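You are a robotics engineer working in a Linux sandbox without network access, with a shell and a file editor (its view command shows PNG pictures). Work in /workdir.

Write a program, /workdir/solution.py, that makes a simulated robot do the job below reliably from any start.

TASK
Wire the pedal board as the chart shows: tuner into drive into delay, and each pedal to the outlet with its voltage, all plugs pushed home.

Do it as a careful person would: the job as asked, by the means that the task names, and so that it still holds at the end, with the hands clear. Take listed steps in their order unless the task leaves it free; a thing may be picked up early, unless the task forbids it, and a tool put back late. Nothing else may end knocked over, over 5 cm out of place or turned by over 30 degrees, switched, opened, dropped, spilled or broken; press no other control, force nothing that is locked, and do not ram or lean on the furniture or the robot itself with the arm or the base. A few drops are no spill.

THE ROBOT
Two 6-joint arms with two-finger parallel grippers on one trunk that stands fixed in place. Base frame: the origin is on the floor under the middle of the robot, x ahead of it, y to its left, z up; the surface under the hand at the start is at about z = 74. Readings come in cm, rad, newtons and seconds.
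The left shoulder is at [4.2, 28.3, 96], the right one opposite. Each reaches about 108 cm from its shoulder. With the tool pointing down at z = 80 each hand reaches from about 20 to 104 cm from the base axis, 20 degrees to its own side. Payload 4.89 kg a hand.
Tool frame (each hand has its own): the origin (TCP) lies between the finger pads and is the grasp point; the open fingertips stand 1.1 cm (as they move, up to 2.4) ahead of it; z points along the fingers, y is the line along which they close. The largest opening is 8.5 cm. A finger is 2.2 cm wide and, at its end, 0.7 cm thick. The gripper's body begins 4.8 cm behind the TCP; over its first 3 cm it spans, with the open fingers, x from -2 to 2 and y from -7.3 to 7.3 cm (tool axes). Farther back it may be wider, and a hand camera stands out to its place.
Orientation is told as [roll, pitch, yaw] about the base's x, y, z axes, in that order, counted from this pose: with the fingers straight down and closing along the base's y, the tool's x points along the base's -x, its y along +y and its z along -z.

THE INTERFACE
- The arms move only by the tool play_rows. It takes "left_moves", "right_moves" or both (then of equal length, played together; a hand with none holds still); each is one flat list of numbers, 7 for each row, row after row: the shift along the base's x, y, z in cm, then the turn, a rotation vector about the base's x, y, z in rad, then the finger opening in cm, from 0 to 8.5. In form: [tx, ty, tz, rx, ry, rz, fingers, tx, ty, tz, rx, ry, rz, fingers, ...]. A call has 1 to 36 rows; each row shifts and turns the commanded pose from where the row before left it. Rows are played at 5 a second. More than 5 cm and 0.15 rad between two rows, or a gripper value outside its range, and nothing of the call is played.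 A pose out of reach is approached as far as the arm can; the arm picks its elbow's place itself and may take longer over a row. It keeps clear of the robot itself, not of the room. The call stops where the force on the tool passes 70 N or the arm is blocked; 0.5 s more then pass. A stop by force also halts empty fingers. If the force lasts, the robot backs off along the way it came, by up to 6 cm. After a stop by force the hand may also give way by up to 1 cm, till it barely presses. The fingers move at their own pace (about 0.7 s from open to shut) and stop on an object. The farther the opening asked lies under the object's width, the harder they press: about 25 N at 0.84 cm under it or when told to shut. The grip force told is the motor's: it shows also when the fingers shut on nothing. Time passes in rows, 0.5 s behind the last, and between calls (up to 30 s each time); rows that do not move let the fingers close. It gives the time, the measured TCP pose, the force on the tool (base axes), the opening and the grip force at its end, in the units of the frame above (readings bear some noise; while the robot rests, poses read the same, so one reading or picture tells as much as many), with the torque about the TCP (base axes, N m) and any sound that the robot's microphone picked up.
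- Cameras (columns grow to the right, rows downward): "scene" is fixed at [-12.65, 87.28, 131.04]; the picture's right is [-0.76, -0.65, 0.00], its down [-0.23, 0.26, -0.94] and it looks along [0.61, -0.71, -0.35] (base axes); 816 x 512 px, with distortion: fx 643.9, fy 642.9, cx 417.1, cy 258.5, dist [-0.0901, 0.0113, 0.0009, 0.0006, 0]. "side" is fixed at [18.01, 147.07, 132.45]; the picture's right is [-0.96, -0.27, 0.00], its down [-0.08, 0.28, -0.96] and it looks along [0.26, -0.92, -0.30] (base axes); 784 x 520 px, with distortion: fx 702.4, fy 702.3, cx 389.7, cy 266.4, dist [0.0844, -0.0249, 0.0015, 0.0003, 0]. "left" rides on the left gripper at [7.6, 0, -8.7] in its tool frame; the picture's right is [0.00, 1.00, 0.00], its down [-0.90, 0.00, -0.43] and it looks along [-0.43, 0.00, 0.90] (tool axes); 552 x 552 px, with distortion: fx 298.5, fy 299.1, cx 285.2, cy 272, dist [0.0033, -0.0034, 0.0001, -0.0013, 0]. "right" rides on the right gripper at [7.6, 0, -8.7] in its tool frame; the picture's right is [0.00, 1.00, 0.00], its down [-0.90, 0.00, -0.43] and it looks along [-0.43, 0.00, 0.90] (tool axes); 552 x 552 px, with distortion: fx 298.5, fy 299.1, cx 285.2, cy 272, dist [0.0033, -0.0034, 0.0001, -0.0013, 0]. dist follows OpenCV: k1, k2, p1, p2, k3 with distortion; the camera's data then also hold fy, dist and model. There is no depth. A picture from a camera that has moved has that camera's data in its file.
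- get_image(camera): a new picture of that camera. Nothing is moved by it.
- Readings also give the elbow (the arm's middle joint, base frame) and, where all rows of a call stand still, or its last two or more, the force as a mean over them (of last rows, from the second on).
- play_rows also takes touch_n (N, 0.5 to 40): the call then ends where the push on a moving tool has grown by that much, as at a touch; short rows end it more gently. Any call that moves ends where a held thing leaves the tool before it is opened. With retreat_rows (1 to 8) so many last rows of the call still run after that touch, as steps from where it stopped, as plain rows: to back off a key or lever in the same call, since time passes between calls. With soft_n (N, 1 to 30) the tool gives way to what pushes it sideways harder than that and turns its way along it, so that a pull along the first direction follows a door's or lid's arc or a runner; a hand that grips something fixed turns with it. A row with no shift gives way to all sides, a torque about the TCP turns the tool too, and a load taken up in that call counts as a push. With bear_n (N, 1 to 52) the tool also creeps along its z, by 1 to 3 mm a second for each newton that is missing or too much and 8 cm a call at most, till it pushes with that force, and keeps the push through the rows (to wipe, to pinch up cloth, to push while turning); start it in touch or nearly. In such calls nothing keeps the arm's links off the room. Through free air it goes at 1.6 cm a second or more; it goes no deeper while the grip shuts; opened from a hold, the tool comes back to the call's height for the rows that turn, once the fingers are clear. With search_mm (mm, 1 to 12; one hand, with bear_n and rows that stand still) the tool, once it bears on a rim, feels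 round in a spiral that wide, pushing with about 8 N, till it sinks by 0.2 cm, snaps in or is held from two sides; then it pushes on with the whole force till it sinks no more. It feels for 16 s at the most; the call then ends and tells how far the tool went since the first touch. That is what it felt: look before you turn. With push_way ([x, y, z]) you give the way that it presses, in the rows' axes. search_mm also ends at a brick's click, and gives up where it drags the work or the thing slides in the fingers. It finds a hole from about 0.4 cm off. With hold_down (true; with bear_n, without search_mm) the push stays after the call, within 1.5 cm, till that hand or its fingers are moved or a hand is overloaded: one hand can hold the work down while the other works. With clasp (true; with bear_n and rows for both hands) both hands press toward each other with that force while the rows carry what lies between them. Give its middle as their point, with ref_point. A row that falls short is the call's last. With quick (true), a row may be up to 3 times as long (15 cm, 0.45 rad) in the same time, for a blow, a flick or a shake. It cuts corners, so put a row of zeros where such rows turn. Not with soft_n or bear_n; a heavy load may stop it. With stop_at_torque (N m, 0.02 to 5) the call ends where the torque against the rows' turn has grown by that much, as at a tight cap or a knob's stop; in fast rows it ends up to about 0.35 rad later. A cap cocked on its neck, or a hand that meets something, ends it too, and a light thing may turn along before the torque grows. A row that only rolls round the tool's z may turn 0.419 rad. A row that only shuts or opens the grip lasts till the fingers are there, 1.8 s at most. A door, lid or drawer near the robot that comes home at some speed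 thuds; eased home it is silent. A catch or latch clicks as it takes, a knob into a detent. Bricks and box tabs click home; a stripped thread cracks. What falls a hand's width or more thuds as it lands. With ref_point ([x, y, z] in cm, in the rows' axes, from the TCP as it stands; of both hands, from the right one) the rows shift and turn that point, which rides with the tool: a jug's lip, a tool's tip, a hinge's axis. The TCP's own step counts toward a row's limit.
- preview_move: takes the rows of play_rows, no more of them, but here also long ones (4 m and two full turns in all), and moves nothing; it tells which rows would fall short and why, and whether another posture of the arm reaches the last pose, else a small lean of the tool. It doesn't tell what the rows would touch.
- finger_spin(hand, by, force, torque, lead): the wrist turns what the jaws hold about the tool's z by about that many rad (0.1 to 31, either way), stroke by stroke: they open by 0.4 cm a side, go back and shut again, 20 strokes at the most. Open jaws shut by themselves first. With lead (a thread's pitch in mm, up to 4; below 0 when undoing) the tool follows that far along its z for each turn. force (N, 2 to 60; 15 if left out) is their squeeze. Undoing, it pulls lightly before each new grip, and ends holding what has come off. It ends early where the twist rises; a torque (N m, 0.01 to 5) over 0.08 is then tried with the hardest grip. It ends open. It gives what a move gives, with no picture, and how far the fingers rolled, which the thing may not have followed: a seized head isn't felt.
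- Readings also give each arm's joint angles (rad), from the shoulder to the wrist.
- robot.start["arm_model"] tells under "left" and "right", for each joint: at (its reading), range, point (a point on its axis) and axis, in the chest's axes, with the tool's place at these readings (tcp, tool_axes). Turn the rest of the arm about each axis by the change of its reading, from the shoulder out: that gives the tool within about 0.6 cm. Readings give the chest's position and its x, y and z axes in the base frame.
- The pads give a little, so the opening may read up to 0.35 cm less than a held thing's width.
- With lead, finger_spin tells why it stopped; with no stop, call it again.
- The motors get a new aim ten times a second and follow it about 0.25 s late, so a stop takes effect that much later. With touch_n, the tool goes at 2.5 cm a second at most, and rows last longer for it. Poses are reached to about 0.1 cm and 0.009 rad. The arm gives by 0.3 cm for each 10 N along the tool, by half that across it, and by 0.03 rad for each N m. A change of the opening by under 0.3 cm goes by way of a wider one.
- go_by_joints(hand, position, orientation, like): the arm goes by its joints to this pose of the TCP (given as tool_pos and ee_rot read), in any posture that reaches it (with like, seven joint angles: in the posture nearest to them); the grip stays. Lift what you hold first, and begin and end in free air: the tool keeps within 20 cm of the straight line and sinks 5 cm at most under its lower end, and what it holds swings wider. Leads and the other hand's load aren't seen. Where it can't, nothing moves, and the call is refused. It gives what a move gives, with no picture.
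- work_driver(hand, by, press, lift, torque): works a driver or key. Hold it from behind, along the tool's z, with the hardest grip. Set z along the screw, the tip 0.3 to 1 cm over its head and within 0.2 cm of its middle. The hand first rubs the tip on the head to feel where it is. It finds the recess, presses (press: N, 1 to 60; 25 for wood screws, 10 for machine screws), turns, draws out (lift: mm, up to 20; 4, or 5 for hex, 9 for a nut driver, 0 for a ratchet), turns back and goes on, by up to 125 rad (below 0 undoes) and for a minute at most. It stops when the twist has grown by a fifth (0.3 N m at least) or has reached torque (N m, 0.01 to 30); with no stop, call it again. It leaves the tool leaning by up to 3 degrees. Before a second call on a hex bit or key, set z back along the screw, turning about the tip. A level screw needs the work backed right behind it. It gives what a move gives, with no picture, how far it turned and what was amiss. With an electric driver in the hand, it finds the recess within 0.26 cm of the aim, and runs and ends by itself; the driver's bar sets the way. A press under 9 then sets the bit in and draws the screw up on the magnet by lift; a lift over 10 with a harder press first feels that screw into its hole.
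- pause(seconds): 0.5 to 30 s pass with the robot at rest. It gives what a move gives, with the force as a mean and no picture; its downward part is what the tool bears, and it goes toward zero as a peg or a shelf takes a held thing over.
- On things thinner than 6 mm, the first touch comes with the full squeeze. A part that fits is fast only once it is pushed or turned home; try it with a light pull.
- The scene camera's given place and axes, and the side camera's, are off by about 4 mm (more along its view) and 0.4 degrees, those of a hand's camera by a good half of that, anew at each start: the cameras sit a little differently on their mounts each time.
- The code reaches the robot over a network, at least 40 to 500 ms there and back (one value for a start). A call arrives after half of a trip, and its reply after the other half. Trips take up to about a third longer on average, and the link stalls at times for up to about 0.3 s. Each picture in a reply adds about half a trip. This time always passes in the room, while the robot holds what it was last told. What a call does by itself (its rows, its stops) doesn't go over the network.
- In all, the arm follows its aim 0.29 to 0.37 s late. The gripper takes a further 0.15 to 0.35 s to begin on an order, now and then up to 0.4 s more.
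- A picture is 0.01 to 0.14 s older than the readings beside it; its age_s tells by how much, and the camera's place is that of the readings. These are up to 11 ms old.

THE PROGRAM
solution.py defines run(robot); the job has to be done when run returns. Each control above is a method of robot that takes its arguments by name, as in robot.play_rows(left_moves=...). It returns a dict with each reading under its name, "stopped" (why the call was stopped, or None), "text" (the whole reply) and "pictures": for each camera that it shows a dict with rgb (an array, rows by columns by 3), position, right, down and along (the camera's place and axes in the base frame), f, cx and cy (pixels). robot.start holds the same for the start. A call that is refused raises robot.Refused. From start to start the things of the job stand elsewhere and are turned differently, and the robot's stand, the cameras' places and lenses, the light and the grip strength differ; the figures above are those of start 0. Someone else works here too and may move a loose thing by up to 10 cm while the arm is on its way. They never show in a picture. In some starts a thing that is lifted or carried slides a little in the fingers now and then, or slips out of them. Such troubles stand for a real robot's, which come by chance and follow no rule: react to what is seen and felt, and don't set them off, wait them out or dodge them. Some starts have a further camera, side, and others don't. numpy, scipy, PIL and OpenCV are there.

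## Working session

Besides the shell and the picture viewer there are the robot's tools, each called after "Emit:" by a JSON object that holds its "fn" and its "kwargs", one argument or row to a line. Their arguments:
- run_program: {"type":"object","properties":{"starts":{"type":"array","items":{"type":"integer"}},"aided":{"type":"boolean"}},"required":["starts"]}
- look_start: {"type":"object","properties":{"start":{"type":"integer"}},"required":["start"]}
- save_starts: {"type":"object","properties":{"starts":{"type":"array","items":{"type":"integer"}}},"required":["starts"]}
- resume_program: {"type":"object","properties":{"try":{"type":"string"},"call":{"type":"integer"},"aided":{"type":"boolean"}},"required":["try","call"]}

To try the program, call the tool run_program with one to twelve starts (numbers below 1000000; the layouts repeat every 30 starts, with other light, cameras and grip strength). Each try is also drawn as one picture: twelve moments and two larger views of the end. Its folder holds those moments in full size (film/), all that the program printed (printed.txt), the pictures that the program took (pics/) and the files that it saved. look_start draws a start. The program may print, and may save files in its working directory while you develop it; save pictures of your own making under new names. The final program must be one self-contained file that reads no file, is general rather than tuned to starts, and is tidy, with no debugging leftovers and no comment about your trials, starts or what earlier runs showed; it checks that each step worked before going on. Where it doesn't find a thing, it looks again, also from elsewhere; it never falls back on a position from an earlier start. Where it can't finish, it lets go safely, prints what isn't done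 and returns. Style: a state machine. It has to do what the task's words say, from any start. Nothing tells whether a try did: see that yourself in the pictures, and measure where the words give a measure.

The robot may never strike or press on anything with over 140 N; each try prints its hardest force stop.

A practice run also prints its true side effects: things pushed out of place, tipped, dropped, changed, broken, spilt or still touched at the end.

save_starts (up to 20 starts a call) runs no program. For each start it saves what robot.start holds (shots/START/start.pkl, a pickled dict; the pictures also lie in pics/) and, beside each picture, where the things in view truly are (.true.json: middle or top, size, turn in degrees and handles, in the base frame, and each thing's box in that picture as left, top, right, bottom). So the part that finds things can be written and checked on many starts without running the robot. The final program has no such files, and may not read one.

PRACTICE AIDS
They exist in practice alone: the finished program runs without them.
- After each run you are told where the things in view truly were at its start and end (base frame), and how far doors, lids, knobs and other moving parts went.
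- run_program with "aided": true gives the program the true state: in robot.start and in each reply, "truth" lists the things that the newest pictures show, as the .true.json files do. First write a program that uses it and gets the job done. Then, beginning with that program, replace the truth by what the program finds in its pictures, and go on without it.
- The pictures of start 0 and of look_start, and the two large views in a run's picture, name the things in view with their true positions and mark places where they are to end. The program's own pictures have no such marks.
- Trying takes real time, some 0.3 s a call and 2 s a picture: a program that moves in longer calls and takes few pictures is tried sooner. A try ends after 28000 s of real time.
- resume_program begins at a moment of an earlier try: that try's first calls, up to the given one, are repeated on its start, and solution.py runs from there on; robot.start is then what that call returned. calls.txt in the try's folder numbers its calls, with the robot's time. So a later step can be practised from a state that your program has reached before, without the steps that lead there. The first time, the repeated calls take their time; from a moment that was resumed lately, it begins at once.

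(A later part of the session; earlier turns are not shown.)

Emit:
{"fn": "run_program", "kwargs": {
  "starts": [256,257,258,259,260,261,262,263,264,265,266,267]
}}

```text
start 256: the program ran to its end; ended at 578 s after 219 calls; force stops 0; side effects: none; picture: runs/031_start256/film.png
truly, at the start (base frame, cm): red patch lead middle [44.9, 18.5, 74.3]; jack plug middle [57.6, 19.9, 74.7], turned -106.0 degrees; jack plug middle [55.0, 10.6, 74.7], turned -106.0 degrees; blue patch lead middle [52.6, -9.3, 74.3]; jack plug middle [65.3, -8.4, 74.7], turned -108.0 degrees; jack plug middle [62.4, -17.5, 74.7], turned -108.0 degrees; power lead middle [63.8, 36.5, 74.2]; power plug middle [72.7, 44.4, 74.6], turned -72.0 degrees; power plug middle [75.6, 35.3, 74.6], turned -72.0 degrees; power lead middle [56.0, 0.9, 74.2]; power plug middle [66.8, 5.9, 74.6], turned -89.0 degrees; power plug middle [66.9, -3.7, 74.6], turned -89.0 degrees; power lead middle [58.6, -30.6, 74.2]; power plug middle [69.9, -26.9, 74.6], turned -96.0 degrees; power plug middle [68.9, -36.5, 74.6], turned -96.0 degrees; wiring chart middle [98.1, 8.7, 87.3], turned -95.0 degrees
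truly, at the end (base frame, cm): red patch lead middle [59.0, 14.7, 75.7]; jack plug middle [70.7, 18.0, 77.4], turned -90.0 degrees; jack plug middle [70.7, 11.8, 77.4], turned -90.0 degrees; blue patch lead middle [59.9, -3.9, 75.7]; jack plug middle [70.7, 5.8, 77.4], turned -90.0 degrees; jack plug middle [70.7, -13.8, 77.4], turned -90.0 degrees; power lead middle [60.4, 9.8, 76.3]; power plug middle [70.1, 21.0, 77.4], turned -90.0 degrees; power plug middle [70.1, -1.0, 77.4], turned -90.0 degrees; power lead middle [59.7, 0.3, 75.9]; power plug middle [70.1, -7.0, 77.4], turned 90.0 degrees; power plug middle [70.1, 8.8, 77.4], turned -90.0 degrees; power lead middle [59.5, -10.9, 76.3]; power plug middle [70.1, -16.8, 77.4], turned 90.0 degrees; power plug middle [70.1, -4.0, 77.4], turned -90.0 degrees
drive in: home
tuner out: home
drive out: home
delay in: home
drive 18V: home
supply 18V: home
supply 12V: home
delay 12V: home
supply 9V: home
tuner 9V: home
All ten plugs are home.

start 257: the program ran to its end; ended at 609 s after 200 calls; force stops 0; side effects: none; picture: runs/031_start257/film.png
truly, at the start (base frame, cm): red patch lead middle [57.5, 6.3, 74.2]; jack plug middle [68.9, 12.0, 74.7], turned -85.0 degrees; jack plug middle [69.7, 2.5, 74.7], turned -85.0 degrees; blue patch lead middle [64.5, -16.5, 74.3]; jack plug middle [74.3, -8.3, 74.7], turned -72.0 degrees; jack plug middle [77.3, -17.5, 74.7], turned -72.0 degrees; power lead middle [58.1, 27.5, 74.1]; power plug middle [68.2, 33.7, 74.6], turned -82.0 degrees; power plug middle [69.6, 24.4, 74.6], turned -82.0 degrees; power lead middle [68.7, 0.8, 74.2]; power plug middle [76.8, 9.5, 74.6], turned -67.0 degrees; power plug middle [80.6, 0.7, 74.6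], turned -67.0 degrees; power lead middle [70.8, -28.9, 74.2]; power plug middle [81.7, -24.1, 74.6], turned -90.0 degrees; power plug middle [81.7, -33.7, 74.6], turned -90.0 degrees
truly, at the end (base frame, cm): red patch lead middle [74.0, 15.0, 75.7]; jack plug middle [85.7, 18.0, 77.4], turned -90.0 degrees; jack plug middle [85.7, 11.8, 77.4], turned -90.0 degrees; blue patch lead middle [74.9, -3.9, 75.7]; jack plug middle [85.7, 5.8, 77.4], turned -90.0 degrees; jack plug middle [85.7, -13.8, 77.4], turned -90.0 degrees; power lead middle [75.4, 9.9, 76.2]; power plug middle [85.1, 21.0, 77.4], turned -90.0 degrees; power plug middle [85.1, -1.0, 77.4], turned -90.0 degrees; power lead middle [74.7, 0.5, 75.6]; power plug middle [85.1, 8.8, 77.4], turned -90.0 degrees; power plug middle [85.1, -7.0, 77.4], turned -90.0 degrees; power lead middle [74.5, -10.1, 75.7]; power plug middle [85.1, -4.0, 77.4], turned -90.0 degrees; power plug middle [85.1, -16.8, 77.4], turned -90.0 degrees
tuner out: home
drive in: home
drive out: home
delay in: home
supply 18V: home
drive 18V: home
supply 12V: home
delay 12V: home
supply 9V: home
tuner 9V: home
All ten plugs are home.

start 258: the program ran to its end; ended at 554 s after 200 calls; force stops 0; side effects: none; picture: runs/031_start258/film.png
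truly, at the start (base frame, cm): red patch lead middle [60.3, 7.8, 74.3]; jack plug middle [69.7, 16.5, 74.7], turned -69.0 degrees; jack plug middle [73.2, 7.6, 74.7], turned -69.0 degrees; blue patch lead middle [61.0, -17.4, 74.3]; jack plug middle [72.3, -11.4, 74.7], turned -84.0 degrees; jack plug middle [73.3, -21.0, 74.7], turned -84.0 degrees; power lead middle [67.8, 33.3, 74.2]; power plug middle [79.0, 37.2, 74.6], turned -95.0 degrees; power plug middle [78.3, 27.6, 74.6], turned -95.0 degrees; power lead middle [64.1, -2.3, 74.2]; power plug middle [74.7, 3.1, 74.6], turned -87.0 degrees; power plug middle [75.3, -6.4, 74.6], turned -87.0 degrees; power lead middle [59.2, -35.2, 74.2]; power plug middle [70.5, -31.8, 74.6], turned -97.0 degrees; power plug middle [69.3, -41.4, 74.6], turned -97.0 degrees
truly, at the end (base frame, cm): red patch lead middle [69.0, 9.7, 75.7]; jack plug middle [80.7, 13.0, 77.4], turned -90.0 degrees; jack plug middle [80.7, 6.8, 77.4], turned -90.0 degrees; blue patch lead middle [69.9, -8.9, 75.7]; jack plug middle [80.7, 0.8, 77.4], turned -90.0 degrees; jack plug middle [80.7, -18.8, 77.4], turned -90.0 degrees; power lead middle [70.4, 4.9, 76.4]; power plug middle [80.1, 16.0, 77.4], turned -90.0 degrees; power plug middle [80.1, -6.0, 77.4], turned -90.0 degrees; power lead middle [69.7, -4.7, 75.9]; power plug middle [80.1, -12.0, 77.4], turned 90.0 degrees; power plug middle [80.1, 3.8, 77.4], turned -90.0 degrees; power lead middle [69.5, -15.1, 75.6]; power plug middle [80.1, -9.0, 77.4], turned -90.0 degrees; power plug middle [80.1, -21.8, 77.4], turned -90.0 degrees
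drive in: home
tuner out: home
drive out: home
delay in: home
drive 18V: home
supply 18V: home
supply 12V: home
delay 12V: home
supply 9V: home
tuner 9V: home
All ten plugs are home.

start 259: the program ran to its end; ended at 590 s after 218 calls; force stops 0; side effects: none; picture: runs/031_start259/film.png
truly, at the start (base frame, cm): red patch lead middle [57.3, 0.9, 74.4]; jack plug middle [69.1, 5.8, 74.7], turned -90.0 degrees; jack plug middle [69.1, -3.9, 74.7], turned -90.0 degrees; blue patch lead middle [60.4, -19.3, 74.3]; jack plug middle [71.3, -12.7, 74.7], turned -81.0 degrees; jack plug middle [72.8, -22.2, 74.7], turned -81.0 degrees; power lead middle [73.2, 36.6, 74.2]; power plug middle [84.8, 39.3, 74.6], turned -100.0 degrees; power plug middle [83.1, 29.9, 74.6], turned -100.0 degrees; power lead middle [57.7, -4.3, 74.2]; power plug middle [68.4, 0.6, 74.6], turned -89.0 degrees; power plug middle [68.6, -9.0, 74.6], turned -89.0 degrees; power lead middle [68.7, -43.5, 74.2]; power plug middle [75.5, -33.8, 74.6], turned -59.0 degrees; power plug middle [80.5, -42.0, 74.6], turned -58.0 degrees
truly, at the end (base frame, cm): red patch lead middle [69.0, 10.0, 75.7]; jack plug middle [80.7, 13.0, 77.4], turned -90.0 degrees; jack plug middle [80.7, 6.8, 77.4], turned -90.0 degrees; blue patch lead middle [69.9, -8.9, 75.7]; jack plug middle [80.7, 0.8, 77.4], turned -90.0 degrees; jack plug middle [80.7, -18.8, 77.4], turned -90.0 degrees; power lead middle [70.4, 4.9, 76.2]; power plug middle [80.1, 16.0, 77.4], turned -90.0 degrees; power plug middle [80.1, -6.0, 77.4], turned -90.0 degrees; power lead middle [69.8, -3.6, 75.5]; power plug middle [80.1, 3.8, 77.4], turned -90.0 degrees; power plug middle [80.1, -12.0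, 77.4], turned -90.0 degrees; power lead middle [69.5, -15.2, 75.6]; power plug middle [80.1, -9.0, 77.4], turned -90.0 degrees; power plug middle [80.1, -21.8, 77.4], turned -90.0 degrees
tuner out: home
drive in: home
drive out: home
delay in: home
drive 18V: home
supply 18V: home
supply 12V: home
delay 12V: home
supply 9V: home
tuner 9V: home
All ten plugs are home.

start 260: the program ran to its end; ended at 552 s after 202 calls; force stops 0; side effects: none; picture: runs/031_start260/film.png
truly, at the start (base frame, cm): red patch lead middle [57.9, 6.9, 74.4]; jack plug middle [69.2, 12.9, 74.7], turned -84.0 degrees; jack plug middle [70.2, 3.4, 74.7], turned -84.0 degrees; blue patch lead middle [59.6, -13.8, 74.3]; jack plug middle [71.7, -9.8, 74.7], turned -94.0 degrees; jack plug middle [71.1, -19.4, 74.7], turned -94.0 degrees; power lead middle [67.3, 39.0, 74.2]; power plug middle [79.1, 38.3, 74.6], turned -117.0 degrees; power plug middle [74.8, 29.8, 74.6], turned -117.0 degrees; power lead middle [60.5, 3.8, 74.2]; power plug middle [71.5, 8.0, 74.6], turned -92.0 degrees; power plug middle [71.1, -1.6, 74.6], turned -92.0 degrees; power lead middle [63.4, -27.3, 74.2]; power plug middle [74.6, -23.3, 74.6], turned -94.0 degrees; power plug middle [73.9, -32.9, 74.6], turned -94.0 degrees
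truly, at the end (base frame, cm): red patch lead middle [69.0, 14.9, 75.7]; jack plug middle [80.7, 18.0, 77.4], turned -90.0 degrees; jack plug middle [80.7, 11.8, 77.4], turned -90.0 degrees; blue patch lead middle [69.9, -3.9, 75.7]; jack plug middle [80.7, 5.8, 77.4], turned -90.0 degrees; jack plug middle [80.7, -13.8, 77.4], turned -90.0 degrees; power lead middle [70.4, 9.9, 76.4]; power plug middle [80.1, 21.0, 77.4], turned -90.0 degrees; power plug middle [80.1, -1.0, 77.4], turned -90.0 degrees; power lead middle [69.8, 0.1, 75.8]; power plug middle [80.1, -7.0, 77.4], turned 90.0 degrees; power plug middle [80.1, 8.8, 77.4], turned -90.0 degrees; power lead middle [69.5, -10.2, 75.7]; power plug middle [80.1, -4.0, 77.4], turned -90.0 degrees; power plug middle [80.1, -16.8, 77.4], turned -90.0 degrees
tuner out: home
drive in: home
drive out: home
delay in: home
drive 18V: home
supply 18V: home
supply 12V: home
delay 12V: home
supply 9V: home
tuner 9V: home
All ten plugs are home.

start 261: the program ran to its end; ended at 756 s after 246 calls; force stops 0; side effects: none; picture: runs/031_start261/film.png
truly, at the start (base frame, cm): red patch lead middle [59.5, 7.0, 74.3]; jack plug middle [69.2, 15.3, 74.7], turned -71.0 degrees; jack plug middle [72.3, 6.2, 74.7], turned -71.0 degrees; blue patch lead middle [53.2, -13.0, 74.3]; jack plug middle [62.1, -3.8, 74.7], turned -66.0 degrees; jack plug middle [66.2, -13.2, 74.7], turned -70.0 degrees; power lead middle [64.5, 26.4, 74.2]; power plug middle [71.5, 36.0, 74.6], turned -60.0 degrees; power plug middle [76.3, 27.7, 74.6], turned -60.0 degrees; power lead middle [64.0, -7.0, 74.2]; power plug middle [73.3, 0.4, 74.6], turned -75.0 degrees; power plug middle [75.8, -8.9, 74.6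], turned -75.0 degrees; power lead middle [64.3, -32.7, 74.2]; power plug middle [76.1, -31.3, 74.6], turned -107.0 degrees; power plug middle [73.3, -40.5, 74.6], turned -107.0 degrees
truly, at the end (base frame, cm): red patch lead middle [69.0, 9.7, 75.7]; jack plug middle [80.7, 13.0, 77.4], turned -90.0 degrees; jack plug middle [80.7, 6.8, 77.4], turned -90.0 degrees; blue patch lead middle [69.9, -9.2, 75.7]; jack plug middle [80.7, 0.8, 77.4], turned -90.0 degrees; jack plug middle [80.7, -18.8, 77.4], turned -90.0 degrees; power lead middle [70.4, 4.9, 76.5]; power plug middle [80.1, 16.0, 77.4], turned -90.0 degrees; power plug middle [80.1, -6.0, 77.4], turned -90.0 degrees; power lead middle [69.7, -4.9, 76.0]; power plug middle [80.1, -12.0, 77.4], turned 90.0 degrees; power plug middle [80.1, 3.8, 77.4], turned -90.0 degrees; power lead middle [69.5, -15.3, 75.7]; power plug middle [80.1, -9.0, 77.4], turned -90.0 degrees; power plug middle [80.1, -21.8, 77.5], turned -90.0 degrees
drive in: home
tuner out: home
delay in: home
drive out: home
drive 18V: home
supply 18V: home
supply 12V: home
delay 12V: home
supply 9V: home
tuner 9V: home
All ten plugs are home.

start 262: the program ran to its end; ended at 609 s after 231 calls; force stops 0; side effects: none; picture: runs/031_start262/film.png
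truly, at the start (base frame, cm): red patch lead middle [54.5, 17.7, 74.3]; jack plug middle [67.0, 20.2, 74.7], turned -101.0 degrees; jack plug middle [65.2, 10.8, 74.7], turned -101.0 degrees; blue patch lead middle [58.2, -8.8, 74.4]; jack plug middle [67.2, 1.3, 74.7], turned -71.0 degrees; jack plug middle [70.2, -7.8, 74.7], turned -71.0 degrees; power lead middle [52.7, 33.0, 74.2]; power plug middle [63.8, 37.2, 74.6], turned -93.0 degrees; power plug middle [63.3, 27.6, 74.6], turned -93.0 degrees; power lead middle [54.2, 2.1, 74.2]; power plug middle [65.0, 6.9, 74.6], turned -90.0 degrees; power plug middle [65.0, -2.7, 74.6], turned -90.0 degrees; power lead middle [45.0, -18.5, 73.6]; power plug middle [54.9, -12.2, 74.6], turned -81.0 degrees; power plug middle [56.4, -21.5, 74.6], turned -81.0 degrees
truly, at the end (base frame, cm): red patch lead middle [64.0, 14.8, 75.7]; jack plug middle [75.7, 18.0, 77.4], turned -90.0 degrees; jack plug middle [75.7, 11.8, 77.4], turned -90.0 degrees; blue patch lead middle [65.0, -5.0, 75.9]; jack plug middle [75.7, 5.8, 77.4], turned -90.0 degrees; jack plug middle [75.7, -13.8, 77.4], turned -90.0 degrees; power lead middle [65.4, 9.8, 76.4]; power plug middle [75.1, 21.0, 77.4], turned -90.0 degrees; power plug middle [75.1, -1.0, 77.4], turned -90.0 degrees; power lead middle [64.7, 1.5, 75.9]; power plug middle [75.1, -7.0, 77.4], turned -90.0 degrees; power plug middle [75.1, 8.8, 77.4], turned 90.0 degrees; power lead middle [64.5, -10.8, 76.2]; power plug middle [75.1, -16.8, 77.4], turned 91.0 degrees; power plug middle [75.1, -4.0, 77.4], turned -90.0 degrees
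drive in: home
tuner out: home
delay in: home
drive out: home
supply 18V: home
drive 18V: home
supply 12V: home
delay 12V: home
supply 9V: home
tuner 9V: home
All ten plugs are home.

start 263: the program ran to its end; ended at 605 s after 230 calls; force stops 0; side effects: none; picture: runs/031_start263/film.png
truly, at the start (base frame, cm): red patch lead middle [55.8, 5.1, 74.4]; jack plug middle [66.6, 11.8, 74.7], turned -80.0 degrees; jack plug middle [68.3, 2.4, 74.7], turned -80.0 degrees; blue patch lead middle [53.5, -16.3, 74.3]; jack plug middle [63.7, -8.5, 74.7], turned -74.0 degrees; jack plug middle [66.2, -17.8, 74.7], turned -74.0 degrees; power lead middle [63.3, 9.5, 74.2]; power plug middle [72.6, 16.9, 74.6], turned -75.0 degrees; power plug middle [75.1, 7.6, 74.6], turned -75.0 degrees; power lead middle [64.8, -12.2, 74.2]; power plug middle [74.5, -6.1, 74.6], turned -78.0 degrees; power plug middle [76.6, -15.4, 74.6], turned -78.0 degrees; power lead middle [62.1, -31.7, 74.2]; power plug middle [71.8, -24.8, 74.6], turned -79.0 degrees; power plug middle [73.7, -34.2, 74.6], turned -79.0 degrees
truly, at the end (base frame, cm): red patch lead middle [69.0, 5.0, 75.7]; jack plug middle [80.7, 8.0, 77.4], turned -90.0 degrees; jack plug middle [80.7, 1.8, 77.4], turned -90.0 degrees; blue patch lead middle [69.9, -14.2, 75.7]; jack plug middle [80.7, -4.2, 77.4], turned -90.0 degrees; jack plug middle [80.7, -23.8, 77.4], turned -90.0 degrees; power lead middle [70.6, -0.2, 75.8]; power plug middle [80.1, 11.0, 77.4], turned -90.0 degrees; power plug middle [80.1, -11.0, 77.4], turned -90.0 degrees; power lead middle [69.8, -10.1, 75.8]; power plug middle [80.1, -17.0, 77.4], turned 90.0 degrees; power plug middle [80.1, -1.2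, 77.4], turned -90.0 degrees; power lead middle [69.5, -20.9, 76.4]; power plug middle [80.1, -26.8, 77.4], turned 90.0 degrees; power plug middle [80.1, -14.0, 77.4], turned -90.0 degrees
drive in: home
tuner out: home
delay in: home
drive out: home
drive 18V: home
supply 18V: home
supply 12V: home
delay 12V: home
tuner 9V: home
supply 9V: home
All ten plugs are home.

start 264: the program ran to its end; ended at 598 s after 201 calls; force stops 0; side effects: none; picture: runs/031_start264/film.png
truly, at the start (base frame, cm): red patch lead middle [56.7, 15.9, 74.3]; jack plug middle [67.9, 22.2, 74.7], turned -83.0 degrees; jack plug middle [69.1, 12.6, 74.7], turned -83.0 degrees; blue patch lead middle [58.0, -5.1, 74.4]; jack plug middle [68.6, 1.9, 74.7], turned -80.0 degrees; jack plug middle [70.6, -7.5, 74.7], turned -78.0 degrees; power lead middle [61.5, 36.2, 74.2]; power plug middle [73.4, 35.9, 74.6], turned -115.0 degrees; power plug middle [69.3, 27.2, 74.6], turned -115.0 degrees; power lead middle [56.2, 4.3, 74.2]; power plug middle [67.7, 7.1, 74.6], turned -99.0 degrees; power plug middle [66.1, -2.3, 74.6], turned -99.0 degrees; power lead middle [48.9, -22.4, 74.2]; power plug middle [56.1, -13.0, 74.6], turned -61.0 degrees; power plug middle [60.7, -21.3, 74.6], turned -61.0 degrees
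truly, at the end (base frame, cm): red patch lead middle [64.0, 14.9, 75.7]; jack plug middle [75.7, 18.0, 77.4], turned -90.0 degrees; jack plug middle [75.7, 11.8, 77.4], turned -90.0 degrees; blue patch lead middle [64.9, -4.1, 75.7]; jack plug middle [75.7, 5.8, 77.4], turned -90.0 degrees; jack plug middle [75.7, -13.8, 77.4], turned -90.0 degrees; power lead middle [65.4, 9.9, 76.2]; power plug middle [75.1, 21.0, 77.4], turned -90.0 degrees; power plug middle [75.1, -1.0, 77.4], turned -90.0 degrees; power lead middle [64.8, 0.6, 75.5]; power plug middle [75.1, 8.8, 77.4], turned -90.0 degrees; power plug middle [75.1, -7.0, 77.4], turned -90.0 degrees; power lead middle [64.5, -10.2, 75.7]; power plug middle [75.1, -4.0, 77.4], turned -90.0 degrees; power plug middle [75.1, -16.8, 77.4], turned -90.0 degrees
drive in: home
tuner out: home
delay in: home
drive out: home
supply 18V: home
drive 18V: home
supply 12V: home
delay 12V: home
supply 9V: home
tuner 9V: home
All ten plugs are home.

start 265: the program ran to its end; ended at 605 s after 213 calls; force stops 0; side effects: none; picture: runs/031_start265/film.png
truly, at the start (base frame, cm): red patch lead middle [48.1, 6.0, 74.3]; jack plug middle [59.6, 11.5, 74.7], turned -86.0 degrees; jack plug middle [60.3, 2.0, 74.7], turned -86.0 degrees; blue patch lead middle [53.9, -16.9, 74.4]; jack plug middle [63.4, -8.5, 74.7], turned -71.0 degrees; jack plug middle [66.7, -17.5, 74.7], turned -70.0 degrees; power lead middle [56.6, 26.6, 74.2]; power plug middle [68.2, 29.4, 74.6], turned -100.0 degrees; power plug middle [66.5, 20.0, 74.6], turned -100.0 degrees; power lead middle [59.9, -7.2, 74.2]; power plug middle [68.1, 1.4, 74.6], turned -67.0 degrees; power plug middle [71.8, -7.4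, 74.6], turned -67.0 degrees; power lead middle [57.7, -34.5, 74.2]; power plug middle [68.0, -28.6, 74.6], turned -84.0 degrees; power plug middle [69.0, -38.1, 74.6], turned -84.0 degrees
truly, at the end (base frame, cm): red patch lead middle [64.0, 14.9, 75.8]; jack plug middle [75.7, 18.0, 77.4], turned -89.0 degrees; jack plug middle [75.7, 11.8, 77.4], turned -90.0 degrees; blue patch lead middle [64.9, -3.9, 75.7]; jack plug middle [75.7, 5.8, 77.4], turned -90.0 degrees; jack plug middle [75.7, -13.8, 77.4], turned -90.0 degrees; power lead middle [65.5, 10.6, 76.5]; power plug middle [75.1, -1.0, 77.4], turned -90.0 degrees; power plug middle [75.1, 21.0, 77.4], turned 90.0 degrees; power lead middle [64.7, 1.0, 75.5]; power plug middle [75.1, 8.8, 77.4], turned -90.0 degrees; power plug middle [75.1, -7.0, 77.4], turned -90.0 degrees; power lead middle [64.5, -10.1, 75.7]; power plug middle [75.1, -4.0, 77.4], turned -90.0 degrees; power plug middle [75.1, -16.8, 77.4], turned -90.0 degrees
tuner out: home
drive in: home
drive out: home
delay in: home
drive 18V: home
supply 18V: home
supply 12V: home
delay 12V: home
supply 9V: home
tuner 9V: home
All ten plugs are home.

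start 266: the program ran to its end; ended at 592 s after 213 calls; force stops 0; side effects: none; picture: runs/031_start266/film.png
truly, at the start (base frame, cm): red patch lead middle [51.6, 17.7, 74.4]; jack plug middle [63.2, 23.2, 74.7], turned -86.0 degrees; jack plug middle [63.8, 13.6, 74.7], turned -86.0 degrees; blue patch lead middle [46.7, -1.2, 74.1]; jack plug middle [59.1, 1.8, 74.7], turned -98.0 degrees; jack plug middle [57.8, -7.6, 74.7], turned -98.0 degrees; power lead middle [52.2, 22.7, 74.2]; power plug middle [63.0, 27.7, 74.6], turned -90.0 degrees; power plug middle [63.1, 18.1, 74.6], turned -90.0 degrees; power lead middle [57.7, 0.8, 74.3]; power plug middle [67.1, 3.6, 74.6], turned -80.0 degrees; power plug middle [68.8, -5.9, 74.6], turned -80.0 degrees; power lead middle [60.1, -24.9, 74.2]; power plug middle [71.5, -21.6, 74.6], turned -98.0 degrees; power plug middle [70.2, -31.1, 74.6], turned -98.0 degrees
truly, at the end (base frame, cm): red patch lead middle [64.0, 14.9, 75.8]; jack plug middle [75.7, 18.0, 77.4], turned -90.0 degrees; jack plug middle [75.7, 11.8, 77.4], turned -90.0 degrees; blue patch lead middle [64.9, -4.2, 75.7]; jack plug middle [75.7, 5.8, 77.4], turned -90.0 degrees; jack plug middle [75.7, -13.8, 77.4], turned -90.0 degrees; power lead middle [65.5, 10.5, 76.3]; power plug middle [75.1, -1.0, 77.4], turned -90.0 degrees; power plug middle [75.1, 21.0, 77.4], turned 90.0 degrees; power lead middle [65.5, -0.5, 75.4]; power plug middle [75.1, -7.0, 77.4], turned 90.0 degrees; power plug middle [75.1, 8.8, 77.4], turned -90.0 degrees; power lead middle [64.5, -10.1, 75.7]; power plug middle [75.1, -4.0, 77.4], turned -90.0 degrees; power plug middle [75.1, -16.8, 77.4], turned -90.0 degrees
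drive in: home
tuner out: home
delay in: home
drive out: home
drive 18V: home
supply 18V: home
supply 12V: home
delay 12V: home
supply 9V: home
tuner 9V: home
All ten plugs are home.

start 267: the program ran to its end; ended at 625 s after 202 calls; force stops 0; side effects: none; picture: runs/031_start267/film.png
truly, at the start (base frame, cm): red patch lead middle [47.3, 5.9, 74.2]; jack plug middle [59.3, 10.3, 74.7], turned -91.0 degrees; jack plug middle [59.1, 0.8, 74.7], turned -92.0 degrees; blue patch lead middle [54.8, -7.8, 74.4]; jack plug middle [67.4, -9.0, 74.7], turned -118.0 degrees; jack plug middle [63.1, -17.5, 74.7], turned -117.0 degrees; power lead middle [67.0, 42.5, 74.2]; power plug middle [78.7, 40.7, 74.6], turned -123.0 degrees; power plug middle [73.6, 32.6, 74.6], turned -123.0 degrees; power lead middle [60.5, 0.2, 74.2]; power plug middle [70.1, 7.1, 74.6], turned -78.0 degrees; power plug middle [72.1, -2.3, 74.6], turned -78.0 degrees; power lead middle [50.5, -29.7, 74.2]; power plug middle [60.8, -23.8, 74.6], turned -84.0 degrees; power plug middle [61.8, -33.3, 74.6], turned -84.0 degrees
truly, at the end (base frame, cm): red patch lead middle [64.0, 15.0, 75.7]; jack plug middle [75.7, 18.0, 77.4], turned -90.0 degrees; jack plug middle [75.7, 11.8, 77.4], turned -90.0 degrees; blue patch lead middle [64.9, -3.9, 75.7]; jack plug middle [75.7, 5.8, 77.4], turned -90.0 degrees; jack plug middle [75.7, -13.8, 77.4], turned -90.0 degrees; power lead middle [65.4, 9.9, 76.6]; power plug middle [75.1, 21.0, 77.4], turned -90.0 degrees; power plug middle [75.1, -1.0, 77.4], turned -90.0 degrees; power lead middle [64.7, 0.3, 76.0]; power plug middle [75.1, -7.0, 77.4], turned 90.0 degrees; power plug middle [75.1, 8.8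, 77.4], turned -90.0 degrees; power lead middle [64.5, -10.1, 75.7]; power plug middle [75.1, -4.0, 77.4], turned -90.0 degrees; power plug middle [75.1, -16.8, 77.4], turned -90.0 degrees
tuner out: home
drive in: home
drive out: home
delay in: home
drive 18V: home
supply 18V: home
supply 12V: home
delay 12V: home
supply 9V: home
tuner 9V: home
All ten plugs are home.
```

View /workdir/runs/031_start261/film.png

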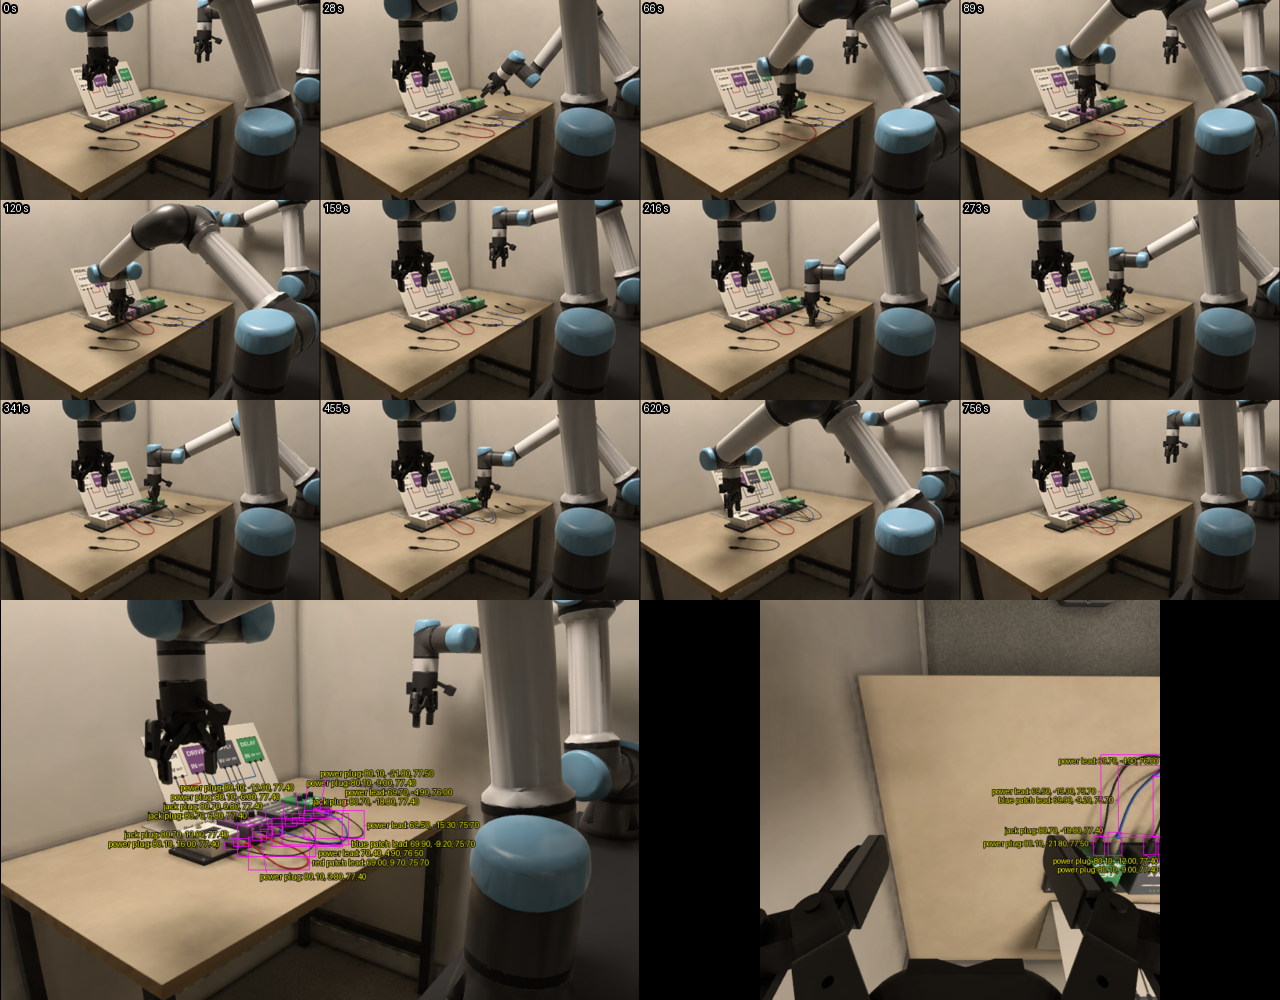

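Emit:
{"fn": "run_program", "kwargs": {
  "starts": [268,269,270,271,272,273]
}}

```text
start 268: the program ran to its end; ended at 600 s after 226 calls; force stops 0; side effects: none; picture: runs/032_start268/film.png
truly, at the start (base frame, cm): red patch lead middle [48.7, 11.4, 74.4]; jack plug middle [61.2, 14.0, 74.7], turned -99.0 degrees; jack plug middle [59.6, 4.7, 74.7], turned -100.0 degrees; blue patch lead middle [48.8, -10.1, 74.3]; jack plug middle [60.6, -5.1, 74.7], turned -89.0 degrees; jack plug middle [60.8, -14.6, 74.7], turned -89.0 degrees; power lead middle [56.0, 20.0, 74.2]; power plug middle [64.0, 28.7, 74.6], turned -67.0 degrees; power plug middle [67.8, 19.9, 74.6], turned -67.0 degrees; power lead middle [60.7, 5.0, 74.2]; power plug middle [72.2, 7.7, 74.6], turned -101.0 degrees; power plug middle [70.5, -1.7, 74.6], turned -101.0 degrees; power lead middle [57.3, -23.2, 74.2]; power plug middle [68.1, -18.4, 74.6], turned -90.0 degrees; power plug middle [68.1, -28.0, 74.6], turned -90.0 degrees
truly, at the end (base frame, cm): red patch lead middle [64.0, 14.9, 75.8]; jack plug middle [75.7, 18.0, 77.4], turned -90.0 degrees; jack plug middle [75.7, 11.8, 77.4], turned -90.0 degrees; blue patch lead middle [64.9, -3.9, 75.7]; jack plug middle [75.7, 5.8, 77.4], turned -90.0 degrees; jack plug middle [75.7, -13.8, 77.4], turned -90.0 degrees; power lead middle [65.4, 10.2, 76.8]; power plug middle [75.1, -1.0, 77.4], turned -90.0 degrees; power plug middle [75.1, 21.0, 77.4], turned -90.0 degrees; power lead middle [64.7, 0.2, 76.2]; power plug middle [75.1, -7.0, 77.4], turned 90.0 degrees; power plug middle [75.1, 8.8, 77.4], turned -90.0 degrees; power lead middle [64.5, -10.2, 75.6]; power plug middle [75.1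, -4.0, 77.4], turned -90.0 degrees; power plug middle [75.1, -16.8, 77.4], turned -90.0 degrees
drive in: home
tuner out: home
drive out: home
delay in: home
drive 18V: home
supply 18V: home
supply 12V: home
delay 12V: home
supply 9V: home
tuner 9V: home
All ten plugs are home.

start 269: the program ran to its end; ended at 572 s after 200 calls; force stops 0; side effects: none; picture: runs/032_start269/film.png
truly, at the start (base frame, cm): red patch lead middle [50.4, 11.4, 74.3]; jack plug middle [58.3, 21.3, 74.7], turned -59.0 degrees; jack plug middle [63.2, 13.0, 74.7], turned -63.0 degrees; blue patch lead middle [48.1, -8.0, 74.4]; jack plug middle [60.8, -9.7, 74.7], turned -117.0 degrees; jack plug middle [56.0, -17.9, 74.7], turned -120.0 degrees; power lead middle [47.7, 32.3, 74.2]; power plug middle [59.0, 35.9, 74.6], turned -96.0 degrees; power plug middle [58.0, 26.4, 74.6], turned -96.0 degrees; power lead middle [52.4, 0.8, 74.2]; power plug middle [62.8, 6.3, 74.6], turned -79.0 degrees; power plug middle [63.7, -3.1, 74.6], turned -87.0 degrees; power lead middle [61.4, -36.0, 74.2]; power plug middle [70.6, -28.4, 74.6], turned -74.0 degrees; power plug middle [73.2, -37.7, 74.6], turned -74.0 degrees
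truly, at the end (base frame, cm): red patch lead middle [59.0, 14.8, 75.7]; jack plug middle [70.7, 18.0, 77.4], turned -90.0 degrees; jack plug middle [70.7, 11.8, 77.4], turned -90.0 degrees; blue patch lead middle [59.9, -3.9, 75.7]; jack plug middle [70.7, 5.8, 77.4], turned -90.0 degrees; jack plug middle [70.7, -13.8, 77.4], turned -90.0 degrees; power lead middle [60.4, 9.9, 76.3]; power plug middle [70.1, 21.0, 77.4], turned -89.0 degrees; power plug middle [70.1, -1.0, 77.4], turned -90.0 degrees; power lead middle [59.7, 0.2, 75.8]; power plug middle [70.1, -7.0, 77.4], turned 90.0 degrees; power plug middle [70.1, 8.8, 77.4], turned -90.0 degrees; power lead middle [59.5, -10.9, 76.3]; power plug middle [70.1, -16.8, 77.4], turned 90.0 degrees; power plug middle [70.1, -4.0, 77.4], turned -90.0 degrees
drive in: home
tuner out: home
drive out: home
delay in: home
drive 18V: home
supply 18V: home
supply 12V: home
delay 12V: home
supply 9V: home
tuner 9V: home
All ten plugs are home.

start 270: the program ran to its end; ended at 533 s after 200 calls; force stops 0; side effects: none; picture: runs/032_start270/film.png
truly, at the start (base frame, cm): red patch lead middle [49.1, 3.3, 74.3]; jack plug middle [59.0, 11.4, 74.7], turned -73.0 degrees; jack plug middle [61.9, 2.2, 74.7], turned -73.0 degrees; blue patch lead middle [47.7, -23.5, 74.3]; jack plug middle [59.8, -19.3, 74.7], turned -92.0 degrees; jack plug middle [59.4, -28.9, 74.7], turned -92.0 degrees; power lead middle [56.1, 25.0, 74.2]; power plug middle [65.8, 31.9, 74.6], turned -78.0 degrees; power plug middle [67.7, 22.5, 74.6], turned -78.0 degrees; power lead middle [52.3, -9.5, 74.2]; power plug middle [62.6, -3.5, 74.6], turned -84.0 degrees; power plug middle [63.6, -13.0,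 74.6], turned -84.0 degrees; power lead middle [50.8, -44.7, 74.2]; power plug middle [56.4, -34.3, 74.6], turned -52.0 degrees; power plug middle [62.3, -41.9, 74.6], turned -52.0 degrees
truly, at the end (base frame, cm): red patch lead middle [59.0, 4.7, 75.7]; jack plug middle [70.7, 8.0, 77.4], turned -90.0 degrees; jack plug middle [70.7, 1.8, 77.4], turned -90.0 degrees; blue patch lead middle [59.9, -13.9, 75.7]; jack plug middle [70.7, -4.2, 77.4], turned -90.0 degrees; jack plug middle [70.7, -23.8, 77.4], turned -90.0 degrees; power lead middle [60.4, -0.1, 76.4]; power plug middle [70.1, 11.0, 77.4], turned -90.0 degrees; power plug middle [70.1, -11.0, 77.4], turned -90.0 degrees; power lead middle [59.7, -9.8, 75.9]; power plug middle [70.1, -17.0, 77.4], turned 90.0 degrees; power plug middle [70.1, -1.2, 77.4], turned -90.0 degrees; power lead middle [59.5, -20.1, 75.7]; power plug middle [70.1, -14.0, 77.4], turned -90.0 degrees; power plug middle [70.1, -26.8, 77.4], turned -90.0 degrees
drive in: home
tuner out: home
drive out: home
delay in: home
drive 18V: home
supply 18V: home
supply 12V: home
delay 12V: home
supply 9V: home
tuner 9V: home
All ten plugs are home.

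start 271: the program ran to its end; ended at 566 s after 200 calls; force stops 0; side effects: none; picture: runs/032_start271/film.png
truly, at the start (base frame, cm): red patch lead middle [50.2, 16.0, 74.3]; jack plug middle [62.1, 20.8, 74.7], turned -90.0 degrees; jack plug middle [62.1, 11.1, 74.7], turned -90.0 degrees; blue patch lead middle [53.0, -0.9, 74.4]; jack plug middle [65.1, 3.0, 74.7], turned -94.0 degrees; jack plug middle [64.4, -6.7, 74.7], turned -94.0 degrees; power lead middle [55.4, 31.0, 74.2]; power plug middle [63.2, 40.0, 74.6], turned -65.0 degrees; power plug middle [67.3, 31.3, 74.6], turned -65.0 degrees; power lead middle [49.5, -5.8, 74.2]; power plug middle [60.4, -1.0, 74.6], turned -89.0 degrees; power plug middle [60.3, -10.6, 74.6], turned -90.0 degrees; power lead middle [53.8, -32.1, 74.2]; power plug middle [60.2, -22.1, 74.6], turned -56.0 degrees; power plug middle [65.5, -30.1, 74.6], turned -56.0 degrees; wiring chart middle [100.5, 8.6, 87.3], turned -90.0 degrees
truly, at the end (base frame, cm): red patch lead middle [59.0, 14.8, 75.7]; jack plug middle [70.7, 18.0, 77.4], turned -90.0 degrees; jack plug middle [70.7, 11.8, 77.4], turned -90.0 degrees; blue patch lead middle [59.9, -4.1, 75.7]; jack plug middle [70.7, 5.8, 77.4], turned -90.0 degrees; jack plug middle [70.7, -13.8, 77.4], turned -90.0 degrees; power lead middle [60.4, 9.9, 76.2]; power plug middle [70.1, 21.0, 77.4], turned -90.0 degrees; power plug middle [70.1, -1.0, 77.4], turned -91.0 degrees; power lead middle [59.9, 1.3, 75.4]; power plug middle [70.1, 8.8, 77.4], turned -90.0 degrees; power plug middle [70.1, -7.0, 77.4], turned -90.0 degrees; power lead middle [59.5, -10.1, 75.7]; power plug middle [70.1, -4.0, 77.4], turned -90.0 degrees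; power plug middle [70.1, -16.8, 77.4], turned -90.0 degrees
drive in: home
tuner out: home
delay in: home
drive out: home
drive 18V: home
supply 18V: home
supply 12V: home
delay 12V: home
supply 9V: home
tuner 9V: home
All ten plugs are home.

start 272: the program ran to its end; ended at 662 s after 231 calls; force stops 0; side effects: none; picture: runs/032_start272/film.png
truly, at the start (base frame, cm): red patch lead middle [58.0, 17.3, 74.3]; jack plug middle [70.3, 20.9, 74.7], turned -96.0 degrees; jack plug middle [69.3, 11.3, 74.7], turned -96.0 degrees; blue patch lead middle [51.1, -5.8, 74.4]; jack plug middle [61.2, 1.8, 74.7], turned -77.0 degrees; jack plug middle [63.8, -7.4, 74.7], turned -74.0 degrees; power lead middle [65.6, 42.0, 74.2]; power plug middle [77.3, 40.0, 74.6], turned -123.0 degrees; power plug middle [72.1, 32.0, 74.6], turned -123.0 degrees; power lead middle [53.4, 3.2, 74.2]; power plug middle [64.8, 6.4, 74.6], turned -97.0 degrees; power plug middle [63.4, -3.1, 74.6], turned -94.0 degrees; power lead middle [52.7, -21.8, 74.2]; power plug middle [61.7, -14.1, 74.6], turned -73.0 degrees; power plug middle [64.5, -23.3, 74.6], turned -73.0 degrees
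truly, at the end (base frame, cm): red patch lead middle [64.0, 14.8, 75.7]; jack plug middle [75.7, 18.0, 77.4], turned -90.0 degrees; jack plug middle [75.7, 11.8, 77.4], turned -90.0 degrees; blue patch lead middle [64.8, -4.2, 76.0]; jack plug middle [75.7, 5.8, 77.4], turned -90.0 degrees; jack plug middle [75.7, -13.8, 77.4], turned -90.0 degrees; power lead middle [65.4, 9.8, 76.3]; power plug middle [75.1, 21.0, 77.5], turned -89.0 degrees; power plug middle [75.1, -1.0, 77.4], turned -90.0 degrees; power lead middle [64.7, 1.7, 75.9]; power plug middle [75.1, -7.0, 77.4], turned -90.0 degrees; power plug middle [75.1, 8.8, 77.4], turned 90.0 degrees; power lead middle [64.5, -10.2, 75.8]; power plug middle [75.1, -4.0, 77.4], turned -90.0 degrees; power plug middle [75.1, -16.8, 77.4], turned -90.0 degrees
drive in: home
tuner out: home
delay in: home
drive out: home
supply 18V: home
drive 18V: home
supply 12V: home
delay 12V: home
supply 9V: home
tuner 9V: home
All ten plugs are home.

start 273: the program ran to its end; ended at 612 s after 216 calls; force stops 0; side effects: none; picture: runs/032_start273/film.png
truly, at the start (base frame, cm): red patch lead middle [50.2, 10.8, 74.4]; jack plug middle [63.0, 11.8, 74.7], turned -108.0 degrees; jack plug middle [60.0, 2.7, 74.7], turned -105.0 degrees; blue patch lead middle [52.4, -16.8, 74.3]; jack plug middle [62.1, -8.4, 74.7], turned -71.0 degrees; jack plug middle [65.2, -17.5, 74.7], turned -71.0 degrees; power lead middle [62.2, 40.9, 74.2]; power plug middle [73.9, 42.6, 74.6], turned -106.0 degrees; power plug middle [71.3, 33.3, 74.6], turned -106.0 degrees; power lead middle [50.8, 1.1, 74.2]; power plug middle [61.2, 6.9, 74.6], turned -87.0 degrees; power plug middle [62.1, -2.7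, 74.6], turned -85.0 degrees; power lead middle [64.0, -29.0, 74.2]; power plug middle [75.9, -28.4, 74.6], turned -111.0 degrees; power plug middle [72.5, -37.3, 74.6], turned -111.0 degrees
truly, at the end (base frame, cm): red patch lead middle [59.0, 15.0, 75.7]; jack plug middle [70.7, 18.0, 77.4], turned -90.0 degrees; jack plug middle [70.7, 11.8, 77.4], turned -90.0 degrees; blue patch lead middle [59.9, -3.9, 75.7]; jack plug middle [70.7, 5.8, 77.4], turned -90.0 degrees; jack plug middle [70.7, -13.8, 77.4], turned -90.0 degrees; power lead middle [60.4, 9.9, 76.3]; power plug middle [70.1, 21.0, 77.4], turned -90.0 degrees; power plug middle [70.1, -1.0, 77.4], turned -90.0 degrees; power lead middle [59.8, 0.2, 75.8]; power plug middle [70.1, -7.0, 77.4], turned 90.0 degrees; power plug middle [70.1, 8.8, 77.4], turned -90.0 degrees; power lead middle [59.5, -10.8, 76.3]; power plug middle [70.1, -16.8, 77.4], turned 90.0 degrees; power plug middle [70.1, -4.0, 77.4], turned -90.0 degrees
tuner out: home
drive in: home
drive out: home
delay in: home
drive 18V: home
supply 18V: home
supply 12V: home
delay 12V: home
supply 9V: home
tuner 9V: home
All ten plugs are home.
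```

```bash
cd /workdir && md5sum solution.py && ls runs/031_start261 runs/031_start261/pics | head -120 && cut -c1-150 runs/031_start261/calls.txt | sed -n 95,215p
```

```text
b2a90094c7e91a0cd73d487f6fdb4ac2  solution.py
runs/031_start261:
calls.txt
film
film.png
pics
printed.txt
solution.py

runs/031_start261/pics:
000_left.json
000_left.png
000_right.json
000_right.png
000_scene.json
000_scene.png
000_side.json
000_side.png
002_left.json
002_left.png
003_right.json
003_right.png
006_left.json
006_left.png
009_left.json
009_left.png
011_left.json
011_left.png
014_left.json
014_left.png
016_left.json
016_left.png
019_right.json
019_right.png
021_right.json
021_right.png
024_right.json
024_right.png
026_right.json
026_right.png
029_left.json
029_left.png
031_left.json
031_left.png
040_left.json
040_left.png
051_left.json
051_left.png
053_left.json
053_left.png
062_left.json
062_left.png
072_left.json
072_left.png
075_right.json
075_right.png
089_right.json
089_right.png
091_right.json
091_right.png
098_right.json
098_right.png
108_right.json
108_right.png
111_right.json
111_right.png
124_right.json
124_right.png
126_right.json
126_right.png
134_right.json
134_right.png
145_right.json
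145_right.png
148_right.json
148_right.png
155_right.json
155_right.png
164_right.json
164_right.png
166_right.json
166_right.png
168_right.json
168_right.png
179_right.json
179_right.png
188_right.json
188_right.png
190_right.json
190_right.png
197_right.json
197_right.png
205_right.json
205_right.png
207_right.json
207_right.png
210_right.json
210_right.png
219_right.json
219_right.png
228_right.json
228_right.png
230_right.json
230_right.png
237_right.json
237_right.png
245_right.json
245_right.png
247_right.json
247_right.png
250_left.json
250_left.png
259_left.json
259_left.png
268_left.json
268_left.png
270_left.json
270_left.png
276_left.json
276_left.png
285_right.json
95 231.7 s play_rows
96 233.8 s play_rows
97 234.4 s get_image
98 239.7 s play_rows
99 240.1 s get_image
100 243.8 s play_rows
101 247.9 s play_rows
102 249.7 s play_rows
103 251.5 s play_rows
104 257.8 s play_rows
105 258.3 s get_image
106 261.1 s play_rows
107 263.6 s play_rows
108 265.5 s play_rows
109 268.2 s play_rows
110 272.3 s play_rows
111 276.2 s play_rows
112 278.3 s play_rows
113 280.1 s play_rows
114 282.2 s play_rows
115 282.6 s get_image
116 287.5 s play_rows
117 288.0 s get_image
118 291.7 s play_rows
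119 295.8 s play_rows
120 297.5 s play_rows
121 299.1 s play_rows
122 305.1 s play_rows
123 305.5 s get_image
124 308.3 s play_rows
125 310.8 s play_rows
126 314.3 s play_rows
127 316.1 s play_rows
128 318.1 s play_rows
129 319.8 s play_rows
130 322.1 s play_rows
131 322.6 s get_image
132 329.9 s play_rows
133 330.4 s get_image
134 337.2 s play_rows
135 337.7 s get_image
136 341.2 s play_rows
137 345.6 s play_rows
138 347.7 s play_rows
139 349.3 s play_rows
140 379.4 s play_rows
141 403.1 s play_rows
142 410.0 s play_rows
143 410.4 s get_image
144 413.1 s play_rows
145 415.7 s play_rows
146 418.0 s play_rows
147 419.7 s play_rows
148 421.9 s play_rows
149 423.6 s play_rows
150 426.2 s play_rows
151 426.6 s get_image
152 433.9 s play_rows
153 434.4 s get_image
154 437.9 s play_rows
155 442.2 s play_rows
156 444.3 s play_rows
157 446.4 s play_rows
158 454.6 s play_rows
159 455.1 s get_image
160 457.7 s play_rows
161 460.3 s play_rows
162 462.7 s play_rows
163 464.4 s play_rows
164 466.6 s play_rows
165 468.1 s play_rows
166 470.4 s play_rows
167 470.9 s get_image
168 475.9 s play_rows
169 476.5 s get_image
170 481.1 s play_rows
171 481.6 s get_image
172 485.1 s play_rows
173 489.4 s play_rows
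174 491.6 s play_rows
175 493.8 s play_rows
176 523.9 s play_rows
177 547.7 s play_rows
178 550.4 s play_rows
179 551.0 s get_image
180 553.6 s play_rows
181 556.1 s play_rows
182 558.5 s play_rows
183 560.2 s play_rows
184 562.4 s play_rows
185 563.9 s play_rows
186 566.5 s play_rows
187 567.0 s get_image
188 572.2 s play_rows
189 572.7 s get_image
190 575.4 s play_rows
191 579.7 s play_rows
192 581.4 s play_rows
193 583.5 s play_rows
194 592.4 s play_rows
195 592.9 s get_image
196 595.6 s play_rows
197 598.1 s play_rows
198 600.6 s play_rows
199 602.4 s play_rows
200 604.6 s play_rows
201 606.1 s play_rows
202 608.5 s play_rows
203 608.9 s get_image
204 613.1 s play_rows
205 613.6 s get_image
206 619.8 s play_rows
207 620.2 s get_image
208 623.6 s play_rows
209 628.0 s play_rows
210 629.8 s play_rows
211 631.5 s play_rows
212 661.5 s play_rows
213 681.6 s play_rows
214 684.2 s play_rows
215 684.7 s get_image
```

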